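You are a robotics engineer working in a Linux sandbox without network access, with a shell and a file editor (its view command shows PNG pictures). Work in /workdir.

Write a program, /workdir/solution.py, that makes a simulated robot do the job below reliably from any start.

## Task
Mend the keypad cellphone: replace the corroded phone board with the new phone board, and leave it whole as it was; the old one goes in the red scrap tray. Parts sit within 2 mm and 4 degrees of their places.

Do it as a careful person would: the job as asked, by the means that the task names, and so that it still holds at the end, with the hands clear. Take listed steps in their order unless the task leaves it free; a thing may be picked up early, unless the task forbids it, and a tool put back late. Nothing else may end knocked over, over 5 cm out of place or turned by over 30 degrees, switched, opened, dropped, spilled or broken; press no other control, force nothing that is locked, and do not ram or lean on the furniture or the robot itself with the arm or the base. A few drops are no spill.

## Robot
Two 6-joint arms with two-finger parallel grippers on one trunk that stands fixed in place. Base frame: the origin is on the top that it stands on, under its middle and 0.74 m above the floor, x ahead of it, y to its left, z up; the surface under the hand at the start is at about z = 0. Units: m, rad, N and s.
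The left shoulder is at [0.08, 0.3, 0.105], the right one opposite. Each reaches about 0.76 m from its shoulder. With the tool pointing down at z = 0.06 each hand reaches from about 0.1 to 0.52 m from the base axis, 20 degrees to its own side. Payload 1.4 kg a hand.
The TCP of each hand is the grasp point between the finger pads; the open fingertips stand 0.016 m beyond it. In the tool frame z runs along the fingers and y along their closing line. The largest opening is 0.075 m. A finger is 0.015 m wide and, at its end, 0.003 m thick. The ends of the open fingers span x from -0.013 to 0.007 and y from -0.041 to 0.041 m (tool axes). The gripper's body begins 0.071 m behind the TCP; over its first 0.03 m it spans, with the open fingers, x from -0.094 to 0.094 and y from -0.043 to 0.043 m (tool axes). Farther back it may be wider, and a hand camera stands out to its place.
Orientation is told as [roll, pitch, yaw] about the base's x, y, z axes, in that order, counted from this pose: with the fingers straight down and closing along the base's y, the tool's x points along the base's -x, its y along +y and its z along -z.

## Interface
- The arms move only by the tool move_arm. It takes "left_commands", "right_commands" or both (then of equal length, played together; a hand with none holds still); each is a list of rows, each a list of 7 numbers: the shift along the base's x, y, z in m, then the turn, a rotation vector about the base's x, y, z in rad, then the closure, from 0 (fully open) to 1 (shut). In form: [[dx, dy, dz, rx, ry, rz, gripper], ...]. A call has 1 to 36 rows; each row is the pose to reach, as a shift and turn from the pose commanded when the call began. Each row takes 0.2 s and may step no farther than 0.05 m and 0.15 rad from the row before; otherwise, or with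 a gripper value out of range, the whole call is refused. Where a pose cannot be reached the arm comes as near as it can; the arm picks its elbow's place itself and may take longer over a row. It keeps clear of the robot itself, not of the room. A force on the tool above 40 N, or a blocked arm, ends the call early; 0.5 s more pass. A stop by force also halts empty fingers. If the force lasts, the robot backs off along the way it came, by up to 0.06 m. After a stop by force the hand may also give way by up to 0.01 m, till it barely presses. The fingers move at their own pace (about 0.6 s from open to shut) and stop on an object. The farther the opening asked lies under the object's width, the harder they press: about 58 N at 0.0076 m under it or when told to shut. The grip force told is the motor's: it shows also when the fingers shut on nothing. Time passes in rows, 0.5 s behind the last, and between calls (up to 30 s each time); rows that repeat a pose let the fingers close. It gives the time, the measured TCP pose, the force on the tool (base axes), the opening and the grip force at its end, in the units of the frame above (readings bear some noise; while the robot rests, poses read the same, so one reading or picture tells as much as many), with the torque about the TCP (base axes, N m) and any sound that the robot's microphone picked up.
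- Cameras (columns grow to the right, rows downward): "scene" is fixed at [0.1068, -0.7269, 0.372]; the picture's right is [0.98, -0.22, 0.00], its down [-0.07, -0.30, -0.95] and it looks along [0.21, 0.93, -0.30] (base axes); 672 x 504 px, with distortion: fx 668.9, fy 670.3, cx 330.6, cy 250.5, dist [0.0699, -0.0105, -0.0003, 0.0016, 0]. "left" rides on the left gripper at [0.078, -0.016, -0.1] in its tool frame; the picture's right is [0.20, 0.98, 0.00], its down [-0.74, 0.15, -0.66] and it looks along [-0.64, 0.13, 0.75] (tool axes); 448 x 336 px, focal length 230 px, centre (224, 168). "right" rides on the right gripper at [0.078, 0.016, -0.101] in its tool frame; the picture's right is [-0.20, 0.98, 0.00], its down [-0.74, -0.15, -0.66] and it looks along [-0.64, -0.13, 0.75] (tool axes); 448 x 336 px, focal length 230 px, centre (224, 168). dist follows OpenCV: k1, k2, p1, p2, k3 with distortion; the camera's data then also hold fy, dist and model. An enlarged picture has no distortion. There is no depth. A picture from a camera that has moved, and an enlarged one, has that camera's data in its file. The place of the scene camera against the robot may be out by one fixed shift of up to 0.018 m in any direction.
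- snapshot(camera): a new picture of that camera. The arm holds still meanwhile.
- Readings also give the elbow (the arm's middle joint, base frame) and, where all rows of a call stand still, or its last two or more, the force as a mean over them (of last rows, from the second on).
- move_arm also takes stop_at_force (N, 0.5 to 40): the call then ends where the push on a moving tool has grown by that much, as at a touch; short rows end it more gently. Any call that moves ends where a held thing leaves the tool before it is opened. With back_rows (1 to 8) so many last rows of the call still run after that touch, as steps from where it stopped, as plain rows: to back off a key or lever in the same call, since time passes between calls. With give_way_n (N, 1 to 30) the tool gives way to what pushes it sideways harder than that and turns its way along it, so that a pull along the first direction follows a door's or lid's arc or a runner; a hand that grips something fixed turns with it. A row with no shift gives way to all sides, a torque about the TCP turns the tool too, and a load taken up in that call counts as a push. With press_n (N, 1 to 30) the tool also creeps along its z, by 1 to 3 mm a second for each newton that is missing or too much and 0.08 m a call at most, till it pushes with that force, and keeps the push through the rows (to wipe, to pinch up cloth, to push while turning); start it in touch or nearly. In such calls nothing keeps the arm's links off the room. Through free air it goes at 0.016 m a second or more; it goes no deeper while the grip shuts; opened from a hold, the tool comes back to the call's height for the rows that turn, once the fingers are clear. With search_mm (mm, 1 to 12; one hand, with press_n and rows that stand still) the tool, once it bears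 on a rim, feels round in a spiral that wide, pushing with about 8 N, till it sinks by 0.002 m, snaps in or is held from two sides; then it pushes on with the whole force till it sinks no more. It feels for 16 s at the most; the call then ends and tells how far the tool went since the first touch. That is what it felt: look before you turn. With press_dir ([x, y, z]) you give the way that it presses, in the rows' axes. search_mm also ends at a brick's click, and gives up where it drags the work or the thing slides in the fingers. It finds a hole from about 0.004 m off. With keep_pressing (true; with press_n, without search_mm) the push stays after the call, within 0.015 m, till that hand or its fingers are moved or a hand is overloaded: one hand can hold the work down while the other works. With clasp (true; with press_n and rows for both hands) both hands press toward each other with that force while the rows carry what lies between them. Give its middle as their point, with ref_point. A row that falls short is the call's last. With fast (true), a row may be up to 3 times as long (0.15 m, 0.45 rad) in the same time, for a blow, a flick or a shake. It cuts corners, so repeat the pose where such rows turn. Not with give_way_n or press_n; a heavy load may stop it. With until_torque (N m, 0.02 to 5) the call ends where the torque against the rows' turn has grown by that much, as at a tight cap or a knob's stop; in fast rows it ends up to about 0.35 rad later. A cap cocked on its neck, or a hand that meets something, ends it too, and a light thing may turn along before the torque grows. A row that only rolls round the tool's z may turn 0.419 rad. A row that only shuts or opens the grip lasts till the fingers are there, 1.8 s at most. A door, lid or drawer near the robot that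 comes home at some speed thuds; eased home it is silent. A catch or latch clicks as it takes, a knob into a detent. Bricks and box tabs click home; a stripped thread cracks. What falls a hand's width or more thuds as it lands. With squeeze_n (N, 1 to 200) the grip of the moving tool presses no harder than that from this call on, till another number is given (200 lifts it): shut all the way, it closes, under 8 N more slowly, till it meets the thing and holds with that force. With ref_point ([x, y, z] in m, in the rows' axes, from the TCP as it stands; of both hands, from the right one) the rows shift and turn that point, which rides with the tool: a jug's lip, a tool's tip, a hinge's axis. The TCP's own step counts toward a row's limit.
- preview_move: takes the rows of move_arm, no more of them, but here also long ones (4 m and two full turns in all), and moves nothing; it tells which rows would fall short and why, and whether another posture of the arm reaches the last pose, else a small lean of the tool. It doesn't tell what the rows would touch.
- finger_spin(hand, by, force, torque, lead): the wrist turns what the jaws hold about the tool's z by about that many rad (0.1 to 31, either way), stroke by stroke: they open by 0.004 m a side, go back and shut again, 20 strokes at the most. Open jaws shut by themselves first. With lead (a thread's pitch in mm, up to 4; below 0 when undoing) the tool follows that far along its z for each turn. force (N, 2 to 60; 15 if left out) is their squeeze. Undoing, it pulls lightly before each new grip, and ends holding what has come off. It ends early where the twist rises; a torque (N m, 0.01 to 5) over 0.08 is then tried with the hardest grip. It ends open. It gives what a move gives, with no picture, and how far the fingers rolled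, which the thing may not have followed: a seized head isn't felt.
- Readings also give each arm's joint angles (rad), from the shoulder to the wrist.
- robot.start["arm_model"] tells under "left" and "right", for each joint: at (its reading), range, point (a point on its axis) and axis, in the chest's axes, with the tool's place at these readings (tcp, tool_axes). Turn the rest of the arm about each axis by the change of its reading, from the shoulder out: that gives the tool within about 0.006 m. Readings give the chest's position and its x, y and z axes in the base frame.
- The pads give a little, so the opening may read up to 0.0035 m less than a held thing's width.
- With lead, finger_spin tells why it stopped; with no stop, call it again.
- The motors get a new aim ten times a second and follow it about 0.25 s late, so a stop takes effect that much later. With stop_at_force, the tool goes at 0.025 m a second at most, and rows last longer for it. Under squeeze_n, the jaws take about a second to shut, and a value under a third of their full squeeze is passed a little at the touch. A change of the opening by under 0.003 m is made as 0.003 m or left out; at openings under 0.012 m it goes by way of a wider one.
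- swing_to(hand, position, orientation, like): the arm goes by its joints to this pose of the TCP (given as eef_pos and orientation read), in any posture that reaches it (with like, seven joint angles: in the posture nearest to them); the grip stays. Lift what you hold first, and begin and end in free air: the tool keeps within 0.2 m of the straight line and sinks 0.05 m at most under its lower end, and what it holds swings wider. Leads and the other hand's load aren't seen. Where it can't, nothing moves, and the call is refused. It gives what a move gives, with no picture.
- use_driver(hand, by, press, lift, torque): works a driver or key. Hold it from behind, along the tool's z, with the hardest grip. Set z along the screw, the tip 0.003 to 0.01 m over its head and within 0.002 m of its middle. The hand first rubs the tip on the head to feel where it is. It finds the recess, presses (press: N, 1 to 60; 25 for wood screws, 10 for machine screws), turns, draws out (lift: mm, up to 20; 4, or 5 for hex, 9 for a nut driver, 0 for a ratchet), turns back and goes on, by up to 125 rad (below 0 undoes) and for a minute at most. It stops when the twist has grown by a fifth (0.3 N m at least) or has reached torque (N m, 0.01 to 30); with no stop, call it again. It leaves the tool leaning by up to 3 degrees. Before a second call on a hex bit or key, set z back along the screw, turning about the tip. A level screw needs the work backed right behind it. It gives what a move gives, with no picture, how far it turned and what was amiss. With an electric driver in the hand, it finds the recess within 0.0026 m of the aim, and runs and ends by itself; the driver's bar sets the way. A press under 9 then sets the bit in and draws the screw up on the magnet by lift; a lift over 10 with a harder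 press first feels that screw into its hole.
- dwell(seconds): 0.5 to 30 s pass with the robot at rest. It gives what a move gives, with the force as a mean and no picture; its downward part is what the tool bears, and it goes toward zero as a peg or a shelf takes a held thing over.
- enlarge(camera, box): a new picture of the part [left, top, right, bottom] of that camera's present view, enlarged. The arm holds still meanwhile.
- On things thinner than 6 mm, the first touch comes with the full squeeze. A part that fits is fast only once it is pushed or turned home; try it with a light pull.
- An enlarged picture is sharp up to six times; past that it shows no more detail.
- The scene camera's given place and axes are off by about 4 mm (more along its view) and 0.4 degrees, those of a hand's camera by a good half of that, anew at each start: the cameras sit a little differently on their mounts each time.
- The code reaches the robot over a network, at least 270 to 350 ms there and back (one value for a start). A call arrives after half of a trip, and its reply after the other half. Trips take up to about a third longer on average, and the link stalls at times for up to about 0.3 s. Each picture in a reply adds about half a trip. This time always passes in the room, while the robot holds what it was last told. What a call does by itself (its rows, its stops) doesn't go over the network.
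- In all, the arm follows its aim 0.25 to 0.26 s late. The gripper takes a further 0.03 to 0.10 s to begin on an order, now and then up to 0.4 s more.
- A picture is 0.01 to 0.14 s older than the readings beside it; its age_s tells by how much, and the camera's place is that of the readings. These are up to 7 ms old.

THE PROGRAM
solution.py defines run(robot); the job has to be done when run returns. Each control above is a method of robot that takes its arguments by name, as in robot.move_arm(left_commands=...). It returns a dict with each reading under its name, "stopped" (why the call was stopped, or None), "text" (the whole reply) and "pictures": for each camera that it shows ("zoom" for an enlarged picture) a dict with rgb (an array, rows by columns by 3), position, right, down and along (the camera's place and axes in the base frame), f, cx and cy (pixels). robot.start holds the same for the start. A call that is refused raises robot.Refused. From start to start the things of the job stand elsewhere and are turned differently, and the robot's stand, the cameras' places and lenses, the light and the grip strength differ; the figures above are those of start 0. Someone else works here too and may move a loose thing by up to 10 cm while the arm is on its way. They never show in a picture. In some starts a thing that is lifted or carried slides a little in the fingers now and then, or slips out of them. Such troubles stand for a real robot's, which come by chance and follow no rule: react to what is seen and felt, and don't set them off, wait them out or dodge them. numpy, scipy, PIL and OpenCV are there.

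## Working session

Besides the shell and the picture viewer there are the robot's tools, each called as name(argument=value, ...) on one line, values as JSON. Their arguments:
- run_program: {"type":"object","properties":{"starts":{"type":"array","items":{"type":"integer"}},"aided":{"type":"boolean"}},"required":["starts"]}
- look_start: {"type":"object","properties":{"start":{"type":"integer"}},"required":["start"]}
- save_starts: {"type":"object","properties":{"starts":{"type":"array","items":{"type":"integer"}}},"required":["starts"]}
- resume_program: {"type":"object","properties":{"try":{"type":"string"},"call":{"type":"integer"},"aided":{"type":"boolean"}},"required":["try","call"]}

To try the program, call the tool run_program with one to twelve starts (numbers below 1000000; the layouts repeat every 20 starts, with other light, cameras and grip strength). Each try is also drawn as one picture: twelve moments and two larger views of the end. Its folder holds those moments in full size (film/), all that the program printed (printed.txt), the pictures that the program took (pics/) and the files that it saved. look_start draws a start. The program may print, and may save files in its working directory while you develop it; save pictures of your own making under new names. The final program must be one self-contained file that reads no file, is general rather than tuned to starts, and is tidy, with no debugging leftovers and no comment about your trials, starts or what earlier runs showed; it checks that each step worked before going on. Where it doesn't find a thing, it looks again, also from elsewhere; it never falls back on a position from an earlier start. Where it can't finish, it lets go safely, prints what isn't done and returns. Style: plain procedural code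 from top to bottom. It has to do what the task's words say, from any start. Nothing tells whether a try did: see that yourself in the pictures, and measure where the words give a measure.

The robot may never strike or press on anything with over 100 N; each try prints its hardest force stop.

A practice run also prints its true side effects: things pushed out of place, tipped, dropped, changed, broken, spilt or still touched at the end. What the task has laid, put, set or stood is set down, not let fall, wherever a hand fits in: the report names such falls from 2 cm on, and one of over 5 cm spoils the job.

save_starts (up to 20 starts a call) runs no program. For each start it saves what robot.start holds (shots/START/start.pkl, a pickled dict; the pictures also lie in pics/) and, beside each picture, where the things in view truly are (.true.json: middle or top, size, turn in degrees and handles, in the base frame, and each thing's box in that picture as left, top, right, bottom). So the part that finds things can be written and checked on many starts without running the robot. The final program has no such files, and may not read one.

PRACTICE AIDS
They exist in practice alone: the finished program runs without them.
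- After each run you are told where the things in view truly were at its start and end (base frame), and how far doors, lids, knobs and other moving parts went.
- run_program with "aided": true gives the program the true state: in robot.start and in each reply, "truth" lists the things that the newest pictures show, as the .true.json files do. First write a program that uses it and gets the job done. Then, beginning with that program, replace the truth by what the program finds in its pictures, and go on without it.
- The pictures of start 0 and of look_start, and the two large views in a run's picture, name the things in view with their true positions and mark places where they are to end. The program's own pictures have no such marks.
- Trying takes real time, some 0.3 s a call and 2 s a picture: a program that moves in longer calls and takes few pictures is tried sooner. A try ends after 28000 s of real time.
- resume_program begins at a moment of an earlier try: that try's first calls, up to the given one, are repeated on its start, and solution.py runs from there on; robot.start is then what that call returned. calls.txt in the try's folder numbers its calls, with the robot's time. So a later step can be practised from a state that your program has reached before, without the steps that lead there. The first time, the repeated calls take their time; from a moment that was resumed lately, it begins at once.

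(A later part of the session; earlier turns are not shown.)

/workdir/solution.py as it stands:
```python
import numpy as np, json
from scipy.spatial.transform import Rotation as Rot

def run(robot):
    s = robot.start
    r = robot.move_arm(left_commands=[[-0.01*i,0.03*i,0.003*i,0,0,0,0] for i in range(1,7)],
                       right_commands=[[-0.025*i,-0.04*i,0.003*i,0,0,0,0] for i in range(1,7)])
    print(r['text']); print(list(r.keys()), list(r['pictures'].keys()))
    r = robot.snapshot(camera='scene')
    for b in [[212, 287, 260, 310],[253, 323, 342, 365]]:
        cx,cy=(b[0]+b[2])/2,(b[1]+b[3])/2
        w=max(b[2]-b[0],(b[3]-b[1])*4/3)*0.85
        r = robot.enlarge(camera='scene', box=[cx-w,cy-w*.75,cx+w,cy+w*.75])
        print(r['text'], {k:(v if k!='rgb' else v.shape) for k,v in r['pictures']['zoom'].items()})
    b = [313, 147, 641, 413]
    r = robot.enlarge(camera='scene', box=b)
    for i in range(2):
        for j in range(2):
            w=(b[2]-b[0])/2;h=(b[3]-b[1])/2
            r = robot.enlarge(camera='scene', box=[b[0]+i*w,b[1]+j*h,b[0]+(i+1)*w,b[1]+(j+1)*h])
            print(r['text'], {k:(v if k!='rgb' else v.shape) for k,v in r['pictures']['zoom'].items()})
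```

```bash
cd /workdir; ls -R runs/004_start15; cat runs/004_start15/calls.txt; head -40 runs/004_start15/printed.txt
```

```text
runs/004_start15:
calls.txt
film
film.png
pics
printed.txt
solution.py

runs/004_start15/film:
00_0s.png
01_0s.png
02_0s.png
03_2s.png
04_2s.png
05_2s.png
06_2s.png
07_2s.png
08_2s.png
09_6s.png
10_6s.png
11_6s.png

runs/004_start15/pics:
000_left.json
000_left.png
000_right.json
000_right.png
000_scene.json
000_scene.png
002_scene.json
002_scene.png
003_zoom.json
003_zoom.png
004_zoom.json
004_zoom.png
005_zoom.json
005_zoom.png
006_zoom.json
006_zoom.png
007_zoom.json
007_zoom.png
008_zoom.json
008_zoom.png
009_zoom.json
009_zoom.png
1 1.9 s move_arm
2 2.2 s snapshot
3 2.7 s enlarge
4 3.2 s enlarge
5 3.7 s enlarge
6 4.2 s enlarge
7 4.8 s enlarge
8 5.3 s enlarge
9 5.9 s enlarge
t: 1.9
left_eef_pos: [0.3399, 0.4706, 0.1339]
left_orientation: [-0.012, -0.005, 0.035]
left_wrist_force: [-4.1, -2.9, -2.4]
left_ft_torque: [0.03, -0.06, 0.04]
left_grip_width: 0.0749
left_grip_force: 0.0
left_joint angles: [-0.496, 0.372, 0.0, 1.346, 1.424, 1.557, -0.461]
left_elbow: [0.1623, 0.3552, 0.3512]
right_eef_pos: [0.2472, -0.53, 0.1459]
right_orientation: [0.005, 0.007, -0.052]
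right_wrist_force: [-4.3, 5.2, -2.4]
right_ft_torque: [-0.04, -0.14, -0.05]
right_grip_width: 0.0749
right_grip_force: 0.1
right_joint angles: [-0.787, 0.225, 0.0, 1.492, 1.435, 1.571, -0.735]
right_elbow: [0.116, -0.356, 0.3622]
left joints allow a turn about the tool's z of: [1.571, -2.618]
right joints allow a turn about the tool's z of: [2.967, -1.222]
chest position: [0.0, 0.0, 0.1052]
chest axes: [[1.0, 0.0, 0.0], [0.0, 1.0, 0.0], [0.0, 0.0, 1.0]]
['stopped', 'text', 't', 'left_eef_pos', 'left_orientation', 'left_wrist_force', 'left_ft_torque', 'left_grip_width', 'left_grip_force', 'left_joint angles', 'left_elbow', 'right_eef_pos', 'right_orientation', 'right_wrist_force', 'right_ft_torque', 'right_grip_width', 'right_grip_force', 'right_joint angles', 'right_elbow', "left joints allow a turn about the tool's z of", "right joints allow a turn about the tool's z of", 'chest position', 'chest axes', 'truth', 'pictures'] []
8.25 times; it has an f, cx and cy of its own {'position': array([-0.2289, -0.5427,  0.3528]), 'right': array([ 0.6712, -0.7413,  0.    ]), 'down': array([-0.1692, -0.1532, -0.9736]), 'along': array([ 0.7217,  0.6535, -0.2283]), 'f': 5521.6, 'cx': 1115.7, 'cy': -142.2, 'age_s': 0.034, 'rgb': (506, 672, 3)}
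4.45 times; it has an f, cx and cy of its own {'position': array([-0.2289, -0.5427,  0.3528]), 'right': array([ 0.6712, -0.7413,  0.    ]), 'down': array([-0.1692, -0.1532, -0.9736]), 'along': array([ 0.7217,  0.6535, -0.2283]), 'f': 2976.1, 'cx': 482.9, 'cy': -161.4, 'age_s': 0.034, 'rgb': (506, 672, 3)}
3.81 times; it has an f, cx and cy of its own {'position': array([-0.2289, -0.5427,  0.3528]), 'right': array([ 0.6712, -0.7413,  0.    ]), 'down': array([-0.1692, -0.1532, -0.9736]), 'along': array([ 0.7217,  0.6535, -0.2283]), 'f': 2551.8, 'cx': 91.5, 'cy': 393.3, 'age_s': 0.045, 'rgb': (506, 672, 3)}
3.82 times; it has an f, cx and cy of its own {'position': array([-0.2289, -0.5427,  0.3528]), 'right': array([ 0.6712, -0.7413,  0.    ]), 'down': array([-0.1692, -0.1532, -0.9736]), 'along': array([ 0.7217,  0.6535, -0.2283]), 'f': 2558.1, 'cx': 90.9, 'cy': -112.3, 'age_s': 0.049, 'rgb': (506, 672, 3)}
3.83 times; it has an f, cx and cy of its own {'position': array([-0.2289, -0.5427,  0.3528]), 'right': array([ 0.6712, -0.7413,  0.    ]), 'down': array([-0.1692, -0.1532, -0.9736]), 'along': array([ 0.7217,  0.6535, -0.2283]), 'f': 2561.2, 'cx': -527.3, 'cy': 393.2, 'age_s': 0.046, 'rgb': (506, 672, 3)}
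3.83 times; it has an f, cx and cy of its own {'position': array([-0.2289, -0.5427,  0.3528]), 'right': array([ 0.6712, -0.7413,  0.    ]), 'down': array([-0.1692, -0.1532, -0.9736]), 'along': array([ 0.7217,  0.6535, -0.2283]), 'f': 2564.2, 'cx': -527.7, 'cy': -111.3, 'age_s': 0.036, 'rgb': (506, 672, 3)}
```

View /workdir/runs/004_start15/pics/005_zoom.png

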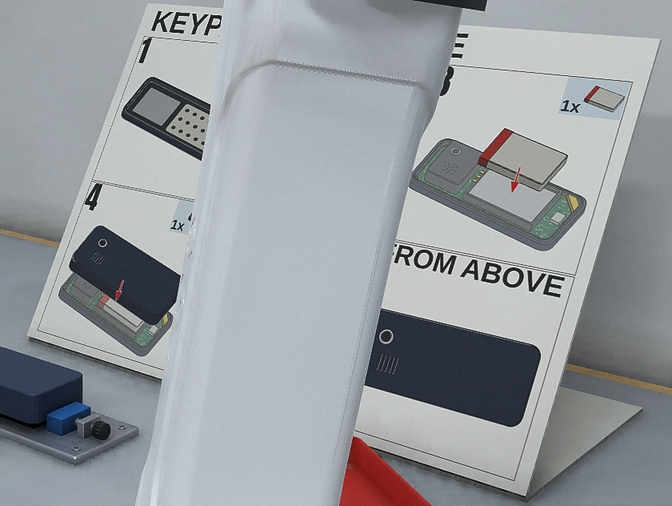

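View /workdir/runs/004_start15/pics/004_zoom.png

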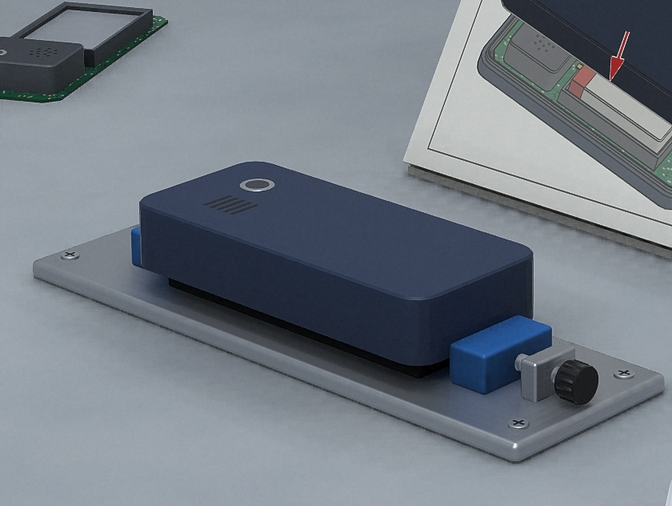

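View /workdir/runs/004_start15/pics/003_zoom.png

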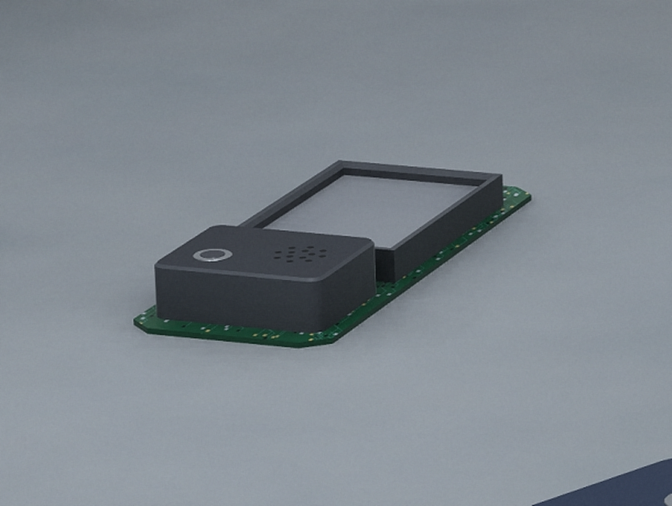

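```bash
mkdir -p /workdir/dev; cd /workdir/dev; cat > lib0.py <<'EOF'
import numpy as np, cv2, pickle, json
from scipy.spatial.transform import Rotation as Rot
np.set_printoptions(precision=4, suppress=True, linewidth=200)
R0 = np.diag([-1., 1., -1.])
S = {}
LOG = []

def rpy(r, p, y):
    return Rot.from_euler('xyz', [r, p, y]).as_matrix() @ R0

def yawR(y, lean=0.0):
    return Rot.from_euler('z', y).as_matrix() @ Rot.from_euler('y', lean).as_matrix() @ R0

def note(r, tag=''):
    if 'left_eef_pos' in r:
        S['r'] = r
    LOG.append((tag, {k: (v if k != 'pictures' else {c: {a: b for a, b in p.items() if a != 'rgb'} for c, p in v.items()}) for k, v in r.items()}))
    return r

def pose(h):
    r = S['r']
    return np.array(r[h + '_eef_pos']), rpy(*r[h + '_orientation'])

def show(h, tag=''):
    r = S['r']
    extra = [l for l in r['text'].split('\n') if not l.startswith(('t:', 'left_', 'right_', 'chest', 'left joints', 'right joints'))]
    print(tag, 't', r['t'], 'p', r[h + '_eef_pos'], 'o', r[h + '_orientation'], 'F', r[h + '_wrist_force'], 'T', r[h + '_ft_torque'], 'w', r[h + '_grip_width'], r[h + '_grip_force'], 'q', r[h + '_joint angles'], r['stopped'], extra)

def rows(dp, dr, g, step=0.04, rstep=0.13, n=None, hold=0):
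    dp = np.asarray(dp, float); dr = np.asarray(dr, float)
    n = n or int(max(1, np.ceil(np.linalg.norm(dp) / step), np.ceil(np.linalg.norm(dr) / rstep)))
    out = [[*map(float, dp * i / n), *map(float, dr * i / n), float(g)] for i in range(1, n + 1)]
    return out + [out[-1]] * hold

def shift(h, dp, dr=(0, 0, 0), g=None, step=0.04, n=None, hold=0, **kw):
    if g is not None:
        S['g' + h] = g
    return note(S['robot'].move_arm(**{h + '_commands': rows(dp, dr, S['g' + h], step=step, n=n, hold=hold)}, **kw), ('shift', h, list(dp), list(dr)))

def goto(h, p, R, g=None, it=1, **kw):
    for i in range(it):
        p0, Rm = pose(h)
        shift(h, np.array(p) - p0, Rot.from_matrix(R @ Rm.T).as_rotvec(), g, **kw)
        show(h, 'goto')

def snap(c):
    return note(S['robot'].snapshot(camera=c), 'snap')['pictures'][c]

def zoom(c, box):
    return note(S['robot'].enlarge(camera=c, box=[float(b) for b in box]), 'zoom')['pictures']['zoom']

def proj(pic, P):
    d = np.asarray(P, float) - pic['position']
    z = d @ pic['along']
    return np.stack([pic['cx'] + pic['f'] * (d @ pic['right']) / z, pic['cy'] + pic['f'] * (d @ pic['down']) / z], -1)

def truth(r=None):
    r = r or LOG[-1][1]
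    t = r['truth']
    t = t['things'] if isinstance(t, dict) else t
    return {x['name']: x for x in t}

def init(robot, gl=0.0, gr=0.0):
    S['robot'] = robot; S['gleft'] = gl; S['gright'] = gr
    note(robot.start, 'start')

def done():
    pickle.dump(LOG, open('log.pkl', 'wb'))
EOF
cat > e1.py <<'EOF'

def run(robot):
    init(robot)
    T = truth()
    c = np.array(T['blue back cover']['centre'])
    b = np.array(T['new phone board']['centre'])
    h = 'left'
    goto(h, [c[0], c[1]+0.03, 0.12], yawR(-np.pi/2), it=3)
    p = snap(h)
    zoom(h, [112, 0, 336, 168])
    goto(h, [c[0], c[1], 0.07], yawR(-np.pi/2), it=3)
    p = snap(h)
    zoom(h, [112, 30, 336, 198])
    snap('scene')
    goto(h, [b[0], b[1], 0.12], yawR(np.radians(T['new phone board']['yaw']-180)), it=1)
    p = snap(h)
    zoom(h, [112, 0, 336, 168])
    goto(h, [b[0], b[1], 0.05], yawR(np.radians(T['new phone board']['yaw']-180)), it=2)
    p = snap(h)
    zoom(h, [112, 30, 336, 198])
    goto(h, [b[0], b[1], 0.12], yawR(np.radians(T['new phone board']['yaw']-180)), it=1)
    goto(h, [0.36, 0.05, 0.2], yawR(0, -0.5), it=1)
    p = snap(h)
    zoom(h, [0, 0, 448, 336])
    done()
EOF
cat lib0.py e1.py > ../solution.py
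```

```text
(no output)
```

run_program(starts=[0], aided=true)

```text
start 0: the program ran to its end; ended at 25 s after 22 calls; force stops 0; side effects: none; picture: runs/005_start0/film.png
truly, at the start (base frame, m): new phone board middle [0.285, 0.206, 0.007], turned 59.0 degrees; blue back cover middle [0.375, 0.03, 0.028], turned -90.0 degrees; scrap top [0.264, -0.092, 0.004], turned -95.0 degrees; red scrap tray middle [0.264, -0.092, 0.013], turned -95.0 degrees; leaflet middle [0.612, 0.045, 0.133], turned -87.0 degrees
truly, at the end (base frame, m): new phone board middle [0.285, 0.206, 0.007], turned 59.0 degrees; blue back cover middle [0.375, 0.03, 0.03], turned -86.0 degrees; scrap top [0.264, -0.092, 0.004], turned -95.0 degrees; red scrap tray middle [0.264, -0.092, 0.013], turned -95.0 degrees; leaflet middle [0.612, 0.045, 0.133], turned -87.0 degrees
goto t 3.4 p [0.3762, 0.056, 0.1229] o [0.019, -0.042, -1.545] F [-8.5, 6.6, -5.5] T [-0.22, -0.09, 0.07] w 0.075 0.0 q [0.73, 0.604, 0.0, 1.038, 1.457, 1.553, -0.813] None []
goto t 4.6 p [0.3803, 0.0567, 0.1192] o [0.024, -0.023, -1.574] F [-8.3, 7.3, -5.5] T [-0.3, -0.21, 0.07] w 0.075 0.1 q [0.731, 0.62, 0.0, 1.031, 1.457, 1.569, -0.843] None []
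goto t 5.7 p [0.3806, 0.0565, 0.1194] o [0.024, -0.023, -1.579] F [-5.3, 5.9, -4.5] T [-0.31, -0.2, 0.09] w 0.075 0.0 q [0.731, 0.62, 0.0, 1.03, 1.459, 1.569, -0.848] None ['left hand out of reach, approached as far as the arm can: row 1 (row 1: joint 4 at its end (1 is at the shoulder); short by 0.004 m and 0.035 rad)']
goto t 8.0 p [0.3654, 0.0398, 0.0781] o [-0.047, 0.043, -1.604] F [0.7, -0.6, 2.7] T [0.03, 0.14, -0.07] w 0.075 0.0 q [0.785, 0.717, 0.0, 1.047, 1.442, 1.571, -0.817] None []
goto t 9.1 p [0.3747, 0.0299, 0.0723] o [-0.005, 0.007, -1.574] F [-0.5, 1.6, 1.9] T [0.03, 0.15, -0.05] w 0.075 0.0 q [0.785, 0.723, 0.0, 1.052, 1.375, 1.573, -0.789] None []
goto t 10.1 p [0.3752, 0.0287, 0.0638] o [-0.004, 0.005, -1.565] F [1.8, -1.9, 2.8] T [0.03, 0.13, -0.05] w 0.075 0.1 q [0.785, 0.724, 0.0, 1.084, 1.34, 1.573, -0.78] None []
goto t 13.8 p [0.2915, 0.1995, 0.1138] o [0.033, 0.007, -2.065] F [2.8, -3.8, 1.7] T [-0.07, -0.09, 0.01] w 0.075 0.2 q [0.592, -0.103, 0.0, 1.97, 1.243, 1.581, -1.475] None ['heard: pop']
goto t 16.1 p [0.2746, 0.2143, 0.0566] o [-0.038, 0.009, -2.133] F [-1.4, -1.5, 3.4] T [0.11, 0.04, 0.05] w 0.075 0.0 q [0.578, -0.096, 0.0, 2.194, 1.082, 1.578, -1.555] None []
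goto t 17.1 p [0.2893, 0.2056, 0.0496] o [0.01, 0.007, -2.133] F [-1.1, -1.8, 3.2] T [0.13, 0.07, 0.04] w 0.075 0.1 q [0.572, -0.066, 0.0, 2.196, 1.002, 1.578, -1.559] None []
goto t 19.4 p [0.2948, 0.2013, 0.1061] o [0.028, 0.0, -2.122] F [-0.3, 0.0, -2.7] T [-0.01, -0.12, -0.04] w 0.075 0.0 q [0.572, -0.099, 0.0, 1.995, 1.216, 1.573, -1.55] None []
goto t 23.8 p [0.3508, 0.0539, 0.209] o [-0.052, -0.52, 0.005] F [-3.9, 4.5, -4.9] T [-0.1, -0.01, -0.08] w 0.075 0.0 q [0.766, 0.199, 0.0, 1.297, 1.222, 1.885, 0.691] None []
```

```bash
cd /workdir/runs/005_start0; ls . pics; python3 -c "
import cv2,glob,numpy as np
fs=sorted(glob.glob('pics/*.png'))[3:]
for f in fs: print(f,cv2.imread(f).shape)
"
```

```text
.:
calls.txt
film
film.png
log.pkl
pics
printed.txt
solution.py

pics:
000_left.json
000_left.png
000_right.json
000_right.png
000_scene.json
000_scene.png
005_left.json
005_left.png
006_zoom.json
006_zoom.png
010_left.json
010_left.png
011_zoom.json
011_zoom.png
013_scene.json
013_scene.png
015_left.json
015_left.png
016_zoom.json
016_zoom.png
020_left.json
020_left.png
021_zoom.json
021_zoom.png
025_left.json
025_left.png
026_zoom.json
026_zoom.png
pics/005_left.png (336, 448, 3)
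pics/006_zoom.png (336, 448, 3)
pics/010_left.png (336, 448, 3)
pics/011_zoom.png (336, 448, 3)
pics/013_scene.png (504, 672, 3)
pics/015_left.png (336, 448, 3)
pics/016_zoom.png (336, 448, 3)
pics/020_left.png (336, 448, 3)
pics/021_zoom.png (336, 448, 3)
pics/025_left.png (336, 448, 3)
pics/026_zoom.png (336, 448, 3)
```

View /workdir/runs/005_start0/film.png

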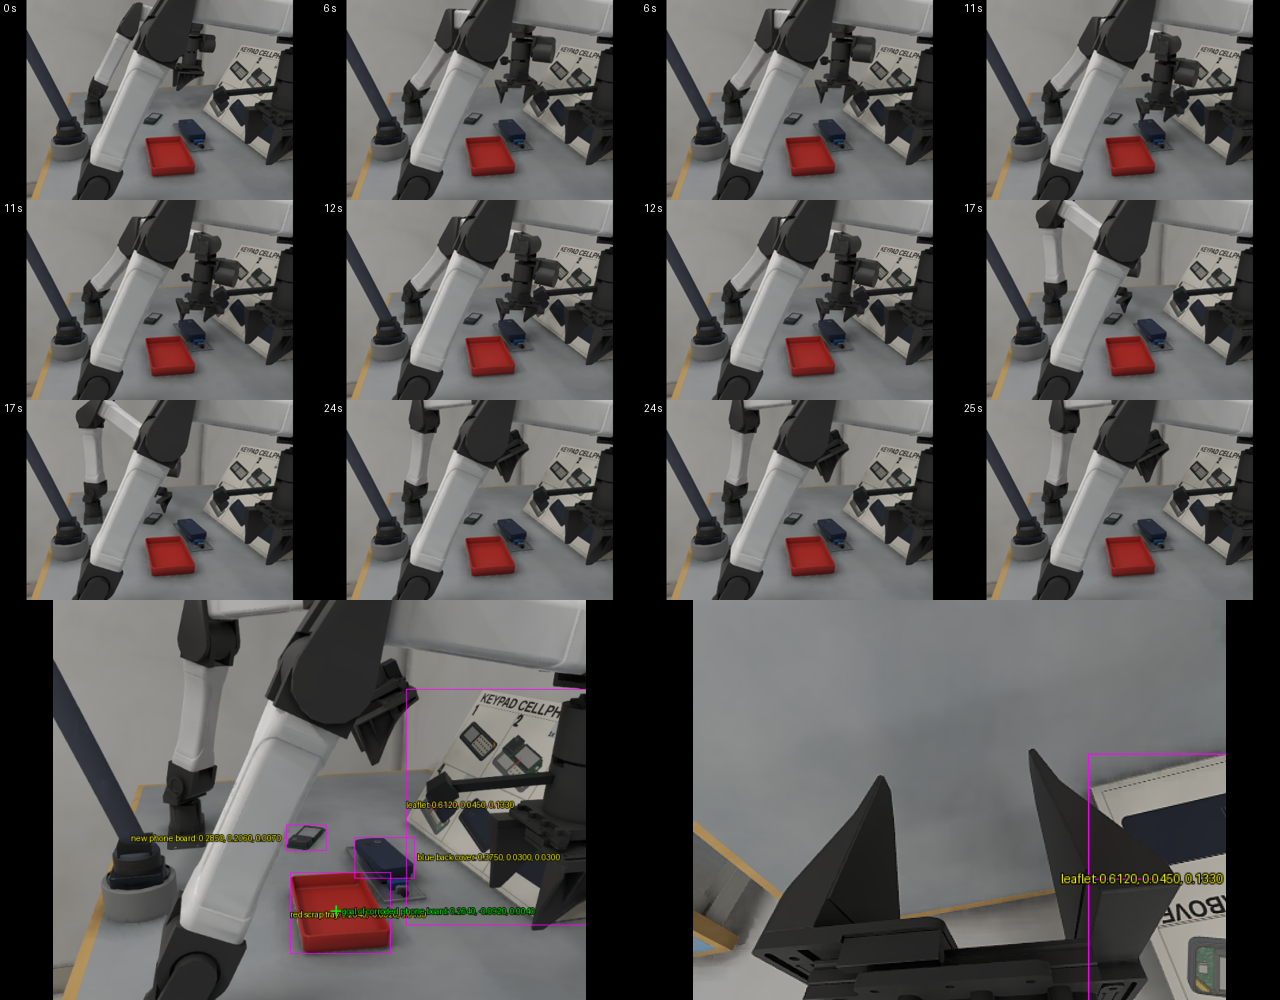

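```bash
cd /workdir; cat > dev/mont.py <<'EOF'
import sys,cv2,numpy as np,os
out=sys.argv[1]; nc=int(sys.argv[2]); sc=float(sys.argv[3]); fs=sys.argv[4:]
ims=[]
for f in fs:
    im=cv2.imread(f)
    W,H=int(448*sc),int(336*sc)
    k=min(W/im.shape[1],H/im.shape[0])
    im2=cv2.resize(im,(int(im.shape[1]*k),int(im.shape[0]*k)),interpolation=cv2.INTER_AREA if k<1 else cv2.INTER_CUBIC)
    c=np.zeros((H,W,3),np.uint8); c[:im2.shape[0],:im2.shape[1]]=im2
    cv2.putText(c,'/'.join(f.split('/')[-3::2])[-26:],(4,14),0,0.45,(0,255,255),1)
    ims.append(c)
while len(ims)%nc: ims.append(np.zeros_like(ims[0]))
cv2.imwrite(out,np.vstack([np.hstack(ims[i:i+nc]) for i in range(0,len(ims),nc)]))
EOF
cd runs/005_start0/pics; python3 /workdir/dev/mont.py /workdir/pics/a.png 3 1.2 005_left.png 006_zoom.png 010_left.png 011_zoom.png 015_left.png 016_zoom.png 020_left.png 021_zoom.png 026_zoom.png
```

```text
(no output)
```

View /workdir/pics/a.png

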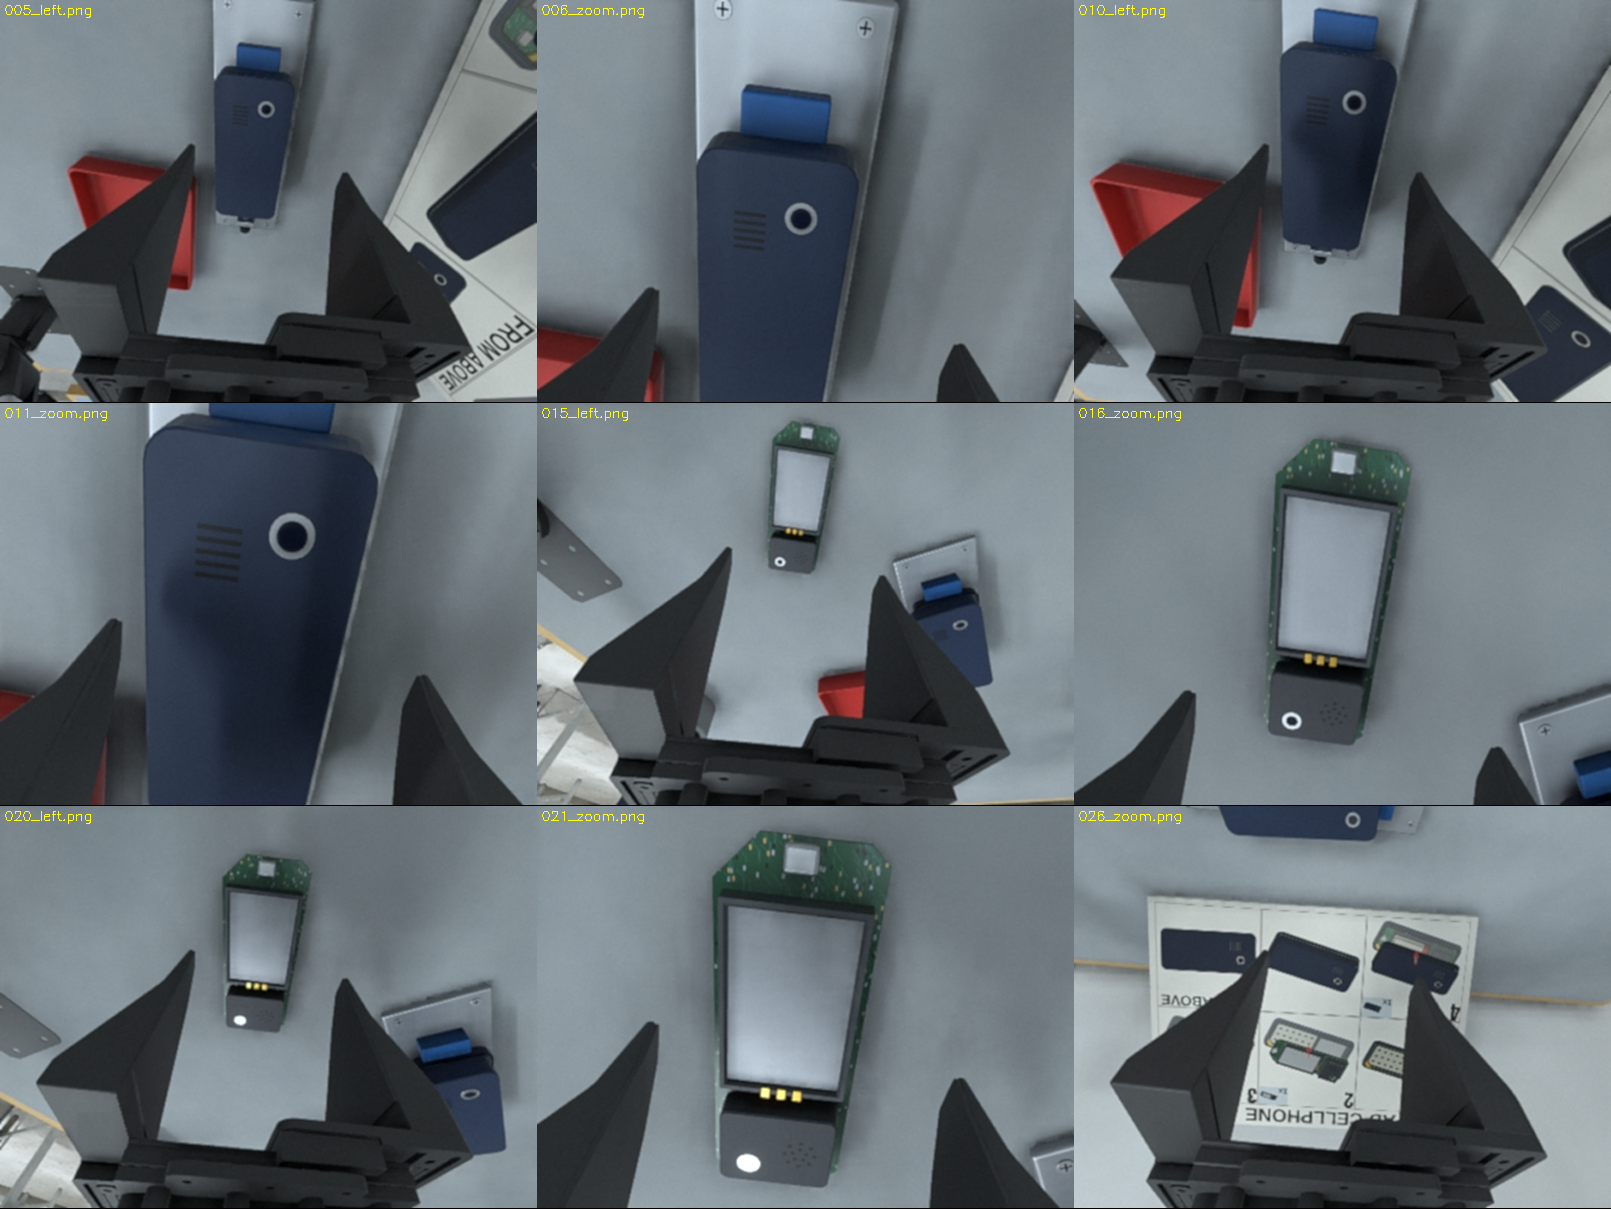

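```bash
cd /workdir; cat > dev/util.py <<'EOF'
import cv2,json,numpy as np,pickle
from scipy.spatial.transform import Rotation as Rot
np.set_printoptions(precision=4, suppress=True, linewidth=200)
def load(f):
    f=f.replace('.png','')
    d=json.load(open(f+'.json'))
    d={k:(np.array(v) if isinstance(v,list) else v) for k,v in d.items()}
    d['rgb']=cv2.imread(f+'.png')[:,:,::-1].copy()
    return d
def proj(pic, P):
    d = np.asarray(P, float) - pic['position']
    z = d @ pic['along']
    return np.stack([pic['cx'] + pic['f'] * (d @ pic['right']) / z, pic['cy'] + pic['f'] * (d @ pic['down']) / z], -1)
def boxpts(c,size,yaw):
    R=Rot.from_euler('z',yaw,degrees=True).as_matrix()
    P=np.array([[x,y,z] for z in(-.5,.5) for x,y in[(-.5,-.5),(.5,-.5),(.5,.5),(-.5,.5)]])*size
    return P@R.T+c
def drawbox(im,pic,P,k=1,col=(0,255,0)):
    u=(proj(pic,P)*k*16).astype(int)
    for a,b in [(0,1),(1,2),(2,3),(3,0),(4,5),(5,6),(6,7),(7,4),(0,4),(1,5),(2,6),(3,7)]:
        cv2.line(im,tuple(u[a]),tuple(u[b]),col,1,cv2.LINE_AA,4)
EOF
cd dev; python3 -c "
from util import *
ims=[]
for f in ['005_left','010_left','015_left','020_left']:
    p=load('../runs/005_start0/pics/'+f)
    im=cv2.resize(p['rgb'][:,:,::-1],None,fx=1.7,fy=1.7,interpolation=cv2.INTER_CUBIC)
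    drawbox(im,p,boxpts([.375,.03,.028],[.124,.054,.014],-90),1.7)
    drawbox(im,p,boxpts([.285,.206,.0065],[.114,.045,.013],59),1.7)
    ims.append(im)
cv2.imwrite('../pics/a.png',np.vstack([np.hstack(ims[:2]),np.hstack(ims[2:])]))
"; cat ../runs/005_start0/calls.txt
```

```text
1 3.4 s move_arm
2 4.6 s move_arm
3 5.7 s move_arm
4 6.1 s snapshot
5 6.6 s enlarge
6 8.0 s move_arm
7 9.1 s move_arm
8 10.1 s move_arm
9 10.5 s snapshot
10 11.0 s enlarge
11 11.5 s snapshot
12 13.8 s move_arm
13 14.1 s snapshot
14 14.7 s enlarge
15 16.1 s move_arm
16 17.1 s move_arm
17 17.5 s snapshot
18 18.0 s enlarge
19 19.4 s move_arm
20 23.8 s move_arm
21 24.1 s snapshot
22 24.7 s enlarge
```

View /workdir/pics/a.png

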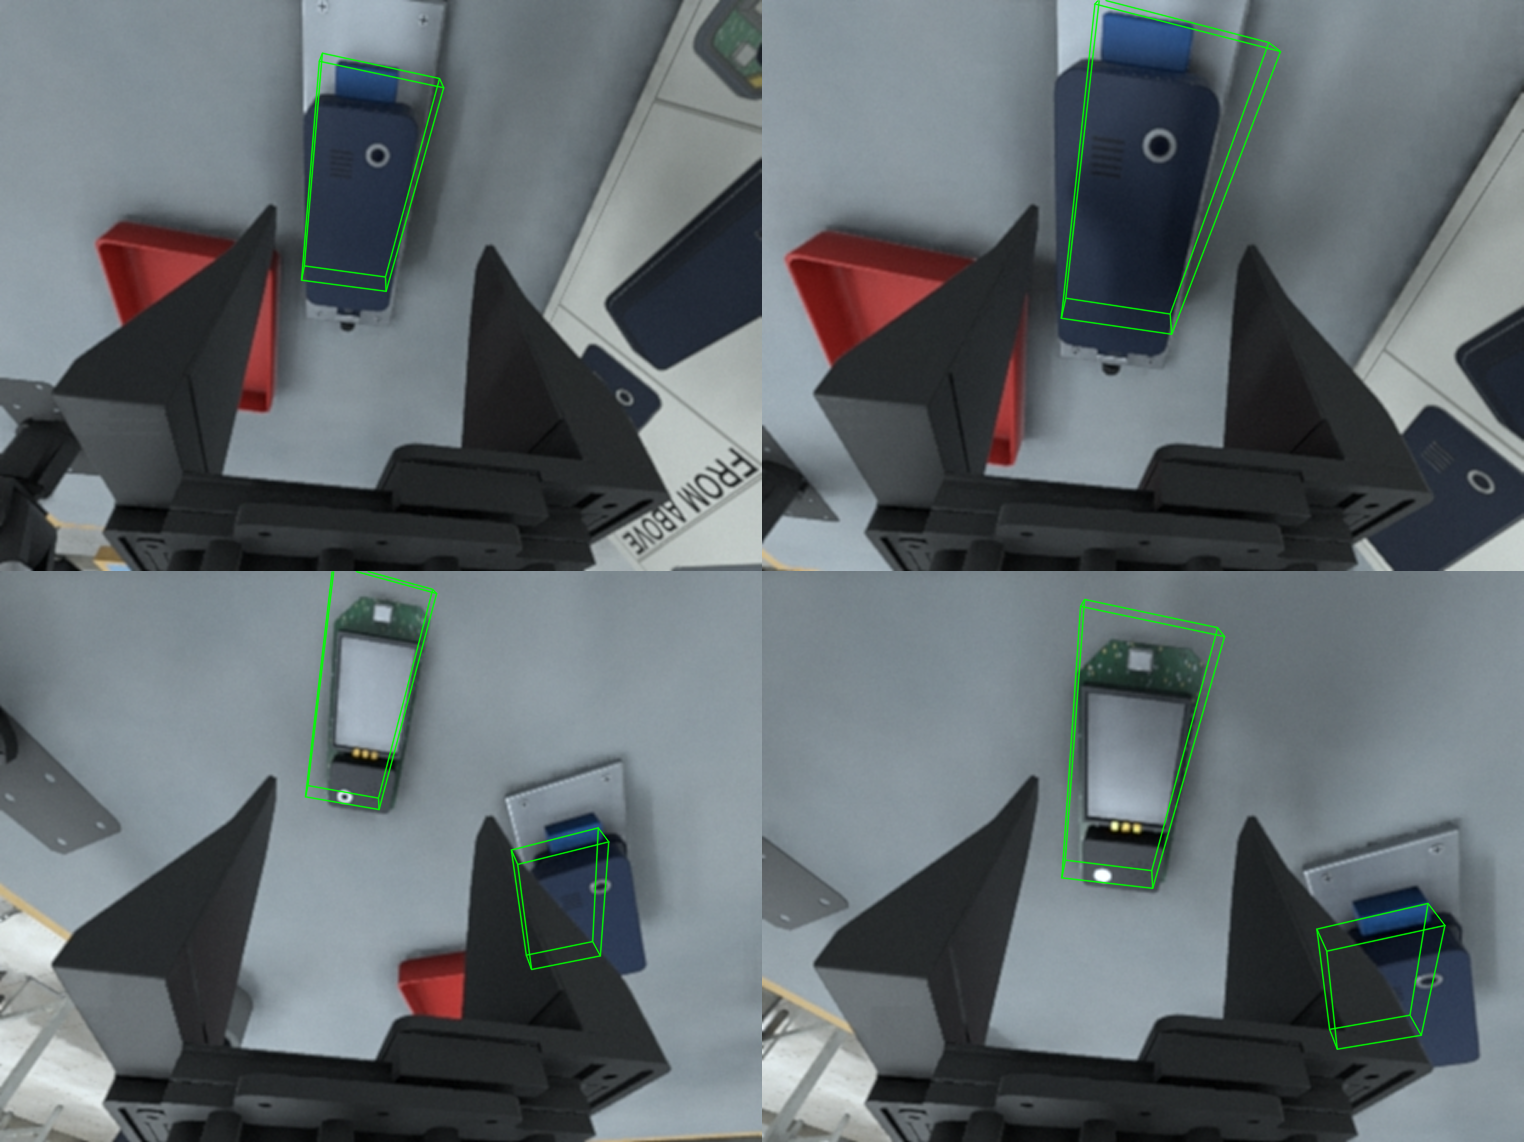

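```bash
cd /workdir/dev; python3 -c "
import pickle
for s in range(20):
    d=pickle.load(open(f'../shots/{s}/start.pkl','rb'))
    print(s,[(c,p['f'],p['cx'],p['cy'],p.get('dist') is not None,p['rgb'].shape[1]) for c,p in d['pictures'].items()], d['chest position'], d['left_grip_width'])
"
cat > e2.py <<'EOF'

def zoom_at(c, pic, P, w):
    u = proj(pic, P)
    return zoom(c, [u[0]-w/2, u[1]-w*3/8, u[0]+w/2, u[1]+w*3/8])

def run(robot):
    init(robot)
    T = truth()
    c = np.array(T['blue back cover']['centre'])
    b = np.array(T['new phone board']['centre'])
    h = 'left'
    shift(h, [-0.1, 0.15, 0.0])
    p = snap('scene')
    zoom_at('scene', p, c, 170)
    zoom_at('scene', p, c + [0, .05, 0], 112)
    zoom_at('scene', p, c - [0, .05, 0], 112)
    zoom_at('scene', p, b, 112)
    zoom_at('scene', p, T['red scrap tray']['centre'], 200)
    for yaw in (-90, -40, 0):
        a = np.radians(yaw)
        goto(h, [c[0]-0.03*np.cos(a), c[1]-0.03*np.sin(a), 0.11], yawR(a), it=1)
        snap(h)
        zoom(h, [112, 20, 336, 188])
    for yaw in (-72, -20, 30, 80):
        a = np.radians(yaw)
        goto(h, [b[0]-0.03*np.cos(a), b[1]-0.03*np.sin(a), 0.08], yawR(a), it=1)
        snap(h)
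        zoom(h, [124, 50, 324, 200])
    done()
EOF
cat lib0.py e2.py > ../solution.py
```

```text
0 [('scene', 668.9, 330.6, 250.5, True, 672), ('right', 230.2, 224.0, 168.0, False, 448), ('left', 230.2, 224.0, 168.0, False, 448)] [0.0001, -0.0, 0.1049] 0.075
1 [('scene', 630.9, 330.6, 250.5, True, 672), ('right', 230.2, 224.0, 168.0, False, 448), ('left', 230.2, 224.0, 168.0, False, 448)] [-0.0001, -0.0, 0.1049] 0.075
2 [('scene', 668.9, 330.6, 250.5, True, 672), ('right', 230.2, 224.0, 168.0, False, 448), ('left', 230.2, 224.0, 168.0, False, 448)] [0.0001, -0.0001, 0.1051] 0.075
3 [('scene', 668.9, 330.6, 250.5, True, 672), ('right', 230.2, 224.0, 168.0, False, 448), ('left', 230.2, 224.0, 168.0, False, 448)] [-0.0, 0.0001, 0.1049] 0.075
4 [('scene', 632.6, 330.6, 250.5, True, 672), ('right', 230.2, 224.0, 168.0, False, 448), ('left', 230.2, 224.0, 168.0, False, 448)] [-0.0001, -0.0, 0.105] 0.075
5 [('scene', 668.9, 330.6, 250.5, True, 672), ('right', 230.2, 224.0, 168.0, False, 448), ('left', 230.2, 224.0, 168.0, False, 448)] [0.0001, -0.0001, 0.105] 0.075
6 [('scene', 668.9, 330.6, 250.5, True, 672), ('right', 230.2, 224.0, 168.0, False, 448), ('left', 230.2, 224.0, 168.0, False, 448)] [0.0001, -0.0001, 0.1051] 0.0749
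7 [('scene', 585.2, 330.6, 250.5, True, 672), ('right', 230.2, 224.0, 168.0, False, 448), ('left', 230.2, 224.0, 168.0, False, 448)] [-0.0, 0.0, 0.1052] 0.0749
8 [('scene', 668.9, 330.6, 250.5, True, 672), ('right', 230.2, 224.0, 168.0, False, 448), ('left', 230.2, 224.0, 168.0, False, 448)] [0.0, -0.0, 0.105] 0.075
9 [('scene', 668.9, 330.6, 250.5, True, 672), ('right', 230.2, 224.0, 168.0, False, 448), ('left', 230.2, 224.0, 168.0, False, 448)] [0.0002, 0.0, 0.105] 0.075
10 [('scene', 584.8, 330.6, 250.5, True, 672), ('right', 230.2, 224.0, 168.0, False, 448), ('left', 230.2, 224.0, 168.0, False, 448)] [0.0001, -0.0001, 0.1051] 0.0749
11 [('scene', 601.5, 330.6, 250.5, True, 672), ('right', 230.2, 224.0, 168.0, False, 448), ('left', 230.2, 224.0, 168.0, False, 448)] [-0.0, 0.0, 0.105] 0.075
12 [('scene', 608.2, 330.6, 250.5, True, 672), ('right', 230.2, 224.0, 168.0, False, 448), ('left', 230.2, 224.0, 168.0, False, 448)] [0.0, 0.0001, 0.105] 0.0749
13 [('scene', 668.9, 330.6, 250.5, True, 672), ('right', 230.2, 224.0, 168.0, False, 448), ('left', 230.2, 224.0, 168.0, False, 448)] [0.0, -0.0001, 0.1051] 0.075
14 [('scene', 611.1, 330.6, 250.5, True, 672), ('right', 230.2, 224.0, 168.0, False, 448), ('left', 230.2, 224.0, 168.0, False, 448)] [0.0001, -0.0, 0.1051] 0.075
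15 [('scene', 668.9, 330.6, 250.5, True, 672), ('right', 230.2, 224.0, 168.0, False, 448), ('left', 230.2, 224.0, 168.0, False, 448)] [0.0, 0.0, 0.1052] 0.0749
16 [('scene', 668.9, 330.6, 250.5, True, 672), ('right', 230.2, 224.0, 168.0, False, 448), ('left', 230.2, 224.0, 168.0, False, 448)] [-0.0001, 0.0001, 0.1051] 0.0749
17 [('scene', 668.9, 330.6, 250.5, True, 672), ('right', 230.2, 224.0, 168.0, False, 448), ('left', 230.2, 224.0, 168.0, False, 448)] [-0.0001, 0.0002, 0.1051] 0.075
18 [('scene', 668.9, 330.6, 250.5, True, 672), ('right', 230.2, 224.0, 168.0, False, 448), ('left', 230.2, 224.0, 168.0, False, 448)] [-0.0001, -0.0, 0.1051] 0.0749
19 [('scene', 556.2, 330.6, 250.5, True, 672), ('right', 230.2, 224.0, 168.0, False, 448), ('left', 230.2, 224.0, 168.0, False, 448)] [-0.0, -0.0001, 0.1052] 0.0751
```

run_program(starts=[4], aided=true)

```text
start 4: the program ran to its end; ended at 29 s after 28 calls; force stops 0; side effects: none; picture: runs/006_start4/film.png
truly, at the start (base frame, m): new phone board middle [0.458, 0.208, 0.007], turned -72.0 degrees; blue back cover middle [0.375, 0.08, 0.028], turned -90.0 degrees; scrap top [0.281, -0.175, 0.004], turned -65.0 degrees; red scrap tray middle [0.281, -0.175, 0.013], turned -65.0 degrees; leaflet middle [0.624, 0.06, 0.133], turned -90.0 degrees
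truly, at the end (base frame, m): new phone board middle [0.458, 0.208, 0.007], turned -72.0 degrees; blue back cover middle [0.375, 0.08, 0.028], turned -90.0 degrees; scrap top [0.281, -0.175, 0.004], turned -65.0 degrees; leaflet middle [0.624, 0.06, 0.133], turned -90.0 degrees; red scrap tray middle [0.281, -0.175, 0.013], turned -65.0 degrees
goto t 8.0 p [0.3807, 0.1111, 0.1145] o [0.03, -0.057, -1.574] F [-7.1, 4.5, -2.6] T [-0.12, -0.1, 0.08] w 0.075 0.0 q [0.616, 0.431, 0.0, 1.333, 1.319, 1.541, -0.956] None []
goto t 11.1 p [0.351, 0.098, 0.1115] o [-0.028, -0.012, -0.777] F [-8.2, 5.3, -3.9] T [-0.14, -0.06, -0.07] w 0.075 0.0 q [0.613, 0.49, 0.0, 1.265, 1.381, 1.541, -0.162] None []
goto t 14.1 p [0.3454, 0.0752, 0.1114] o [-0.024, 0.014, -0.007] F [0.9, -2.2, 1.3] T [-0.11, -0.01, -0.06] w 0.075 0.0 q [0.588, 0.499, 0.0, 1.255, 1.386, 1.541, 0.581] None []
goto t 18.2 p [0.4393, 0.2382, 0.0837] o [0.023, 0.0, -1.157] F [1.3, -0.7, 3.3] T [-0.05, 0.15, 0.09] w 0.075 0.1 q [0.257, 0.531, 0.0, 1.314, 1.279, 1.585, -0.901] None []
goto t 21.4 p [0.4385, 0.2217, 0.0755] o [0.014, -0.016, -0.44] F [-11.3, 1.5, -2.6] T [-0.03, -0.13, -0.09] w 0.075 0.1 q [0.232, 0.618, 0.0, 1.208, 1.299, 1.581, -0.208] None []
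goto t 24.8 p [0.4299, 0.1956, 0.0658] o [0.023, 0.04, 0.518] F [9.1, -2.5, 1.3] T [0.15, 0.04, -0.08] w 0.075 0.1 q [0.195, 0.628, 0.0, 1.239, 1.318, 1.562, 0.714] None []
goto t 28.0 p [0.4497, 0.1769, 0.0817] o [0.012, 0.005, 1.405] F [7.7, -0.2, 1.1] T [-0.06, 0.1, -0.09] w 0.075 0.0 q [0.197, 0.539, 0.0, 1.311, 1.302, 1.566, 1.602] None []
```

```bash
cd /workdir/runs/006_start4/pics; ls *.png | tr '\n' ' '; python3 /workdir/dev/mont.py /workdir/pics/a.png 2 1.5 003_zoom.png 004_zoom.png 005_zoom.png 006_zoom.png
```

```text
000_left.png 000_right.png 000_scene.png 002_scene.png 003_zoom.png 004_zoom.png 005_zoom.png 006_zoom.png 007_zoom.png 010_left.png 011_zoom.png 013_left.png 014_zoom.png 017_left.png 018_zoom.png 020_left.png 021_zoom.png 024_left.png 025_zoom.png 027_left.png 028_zoom.png 031_left.png 032_zoom.png 
```

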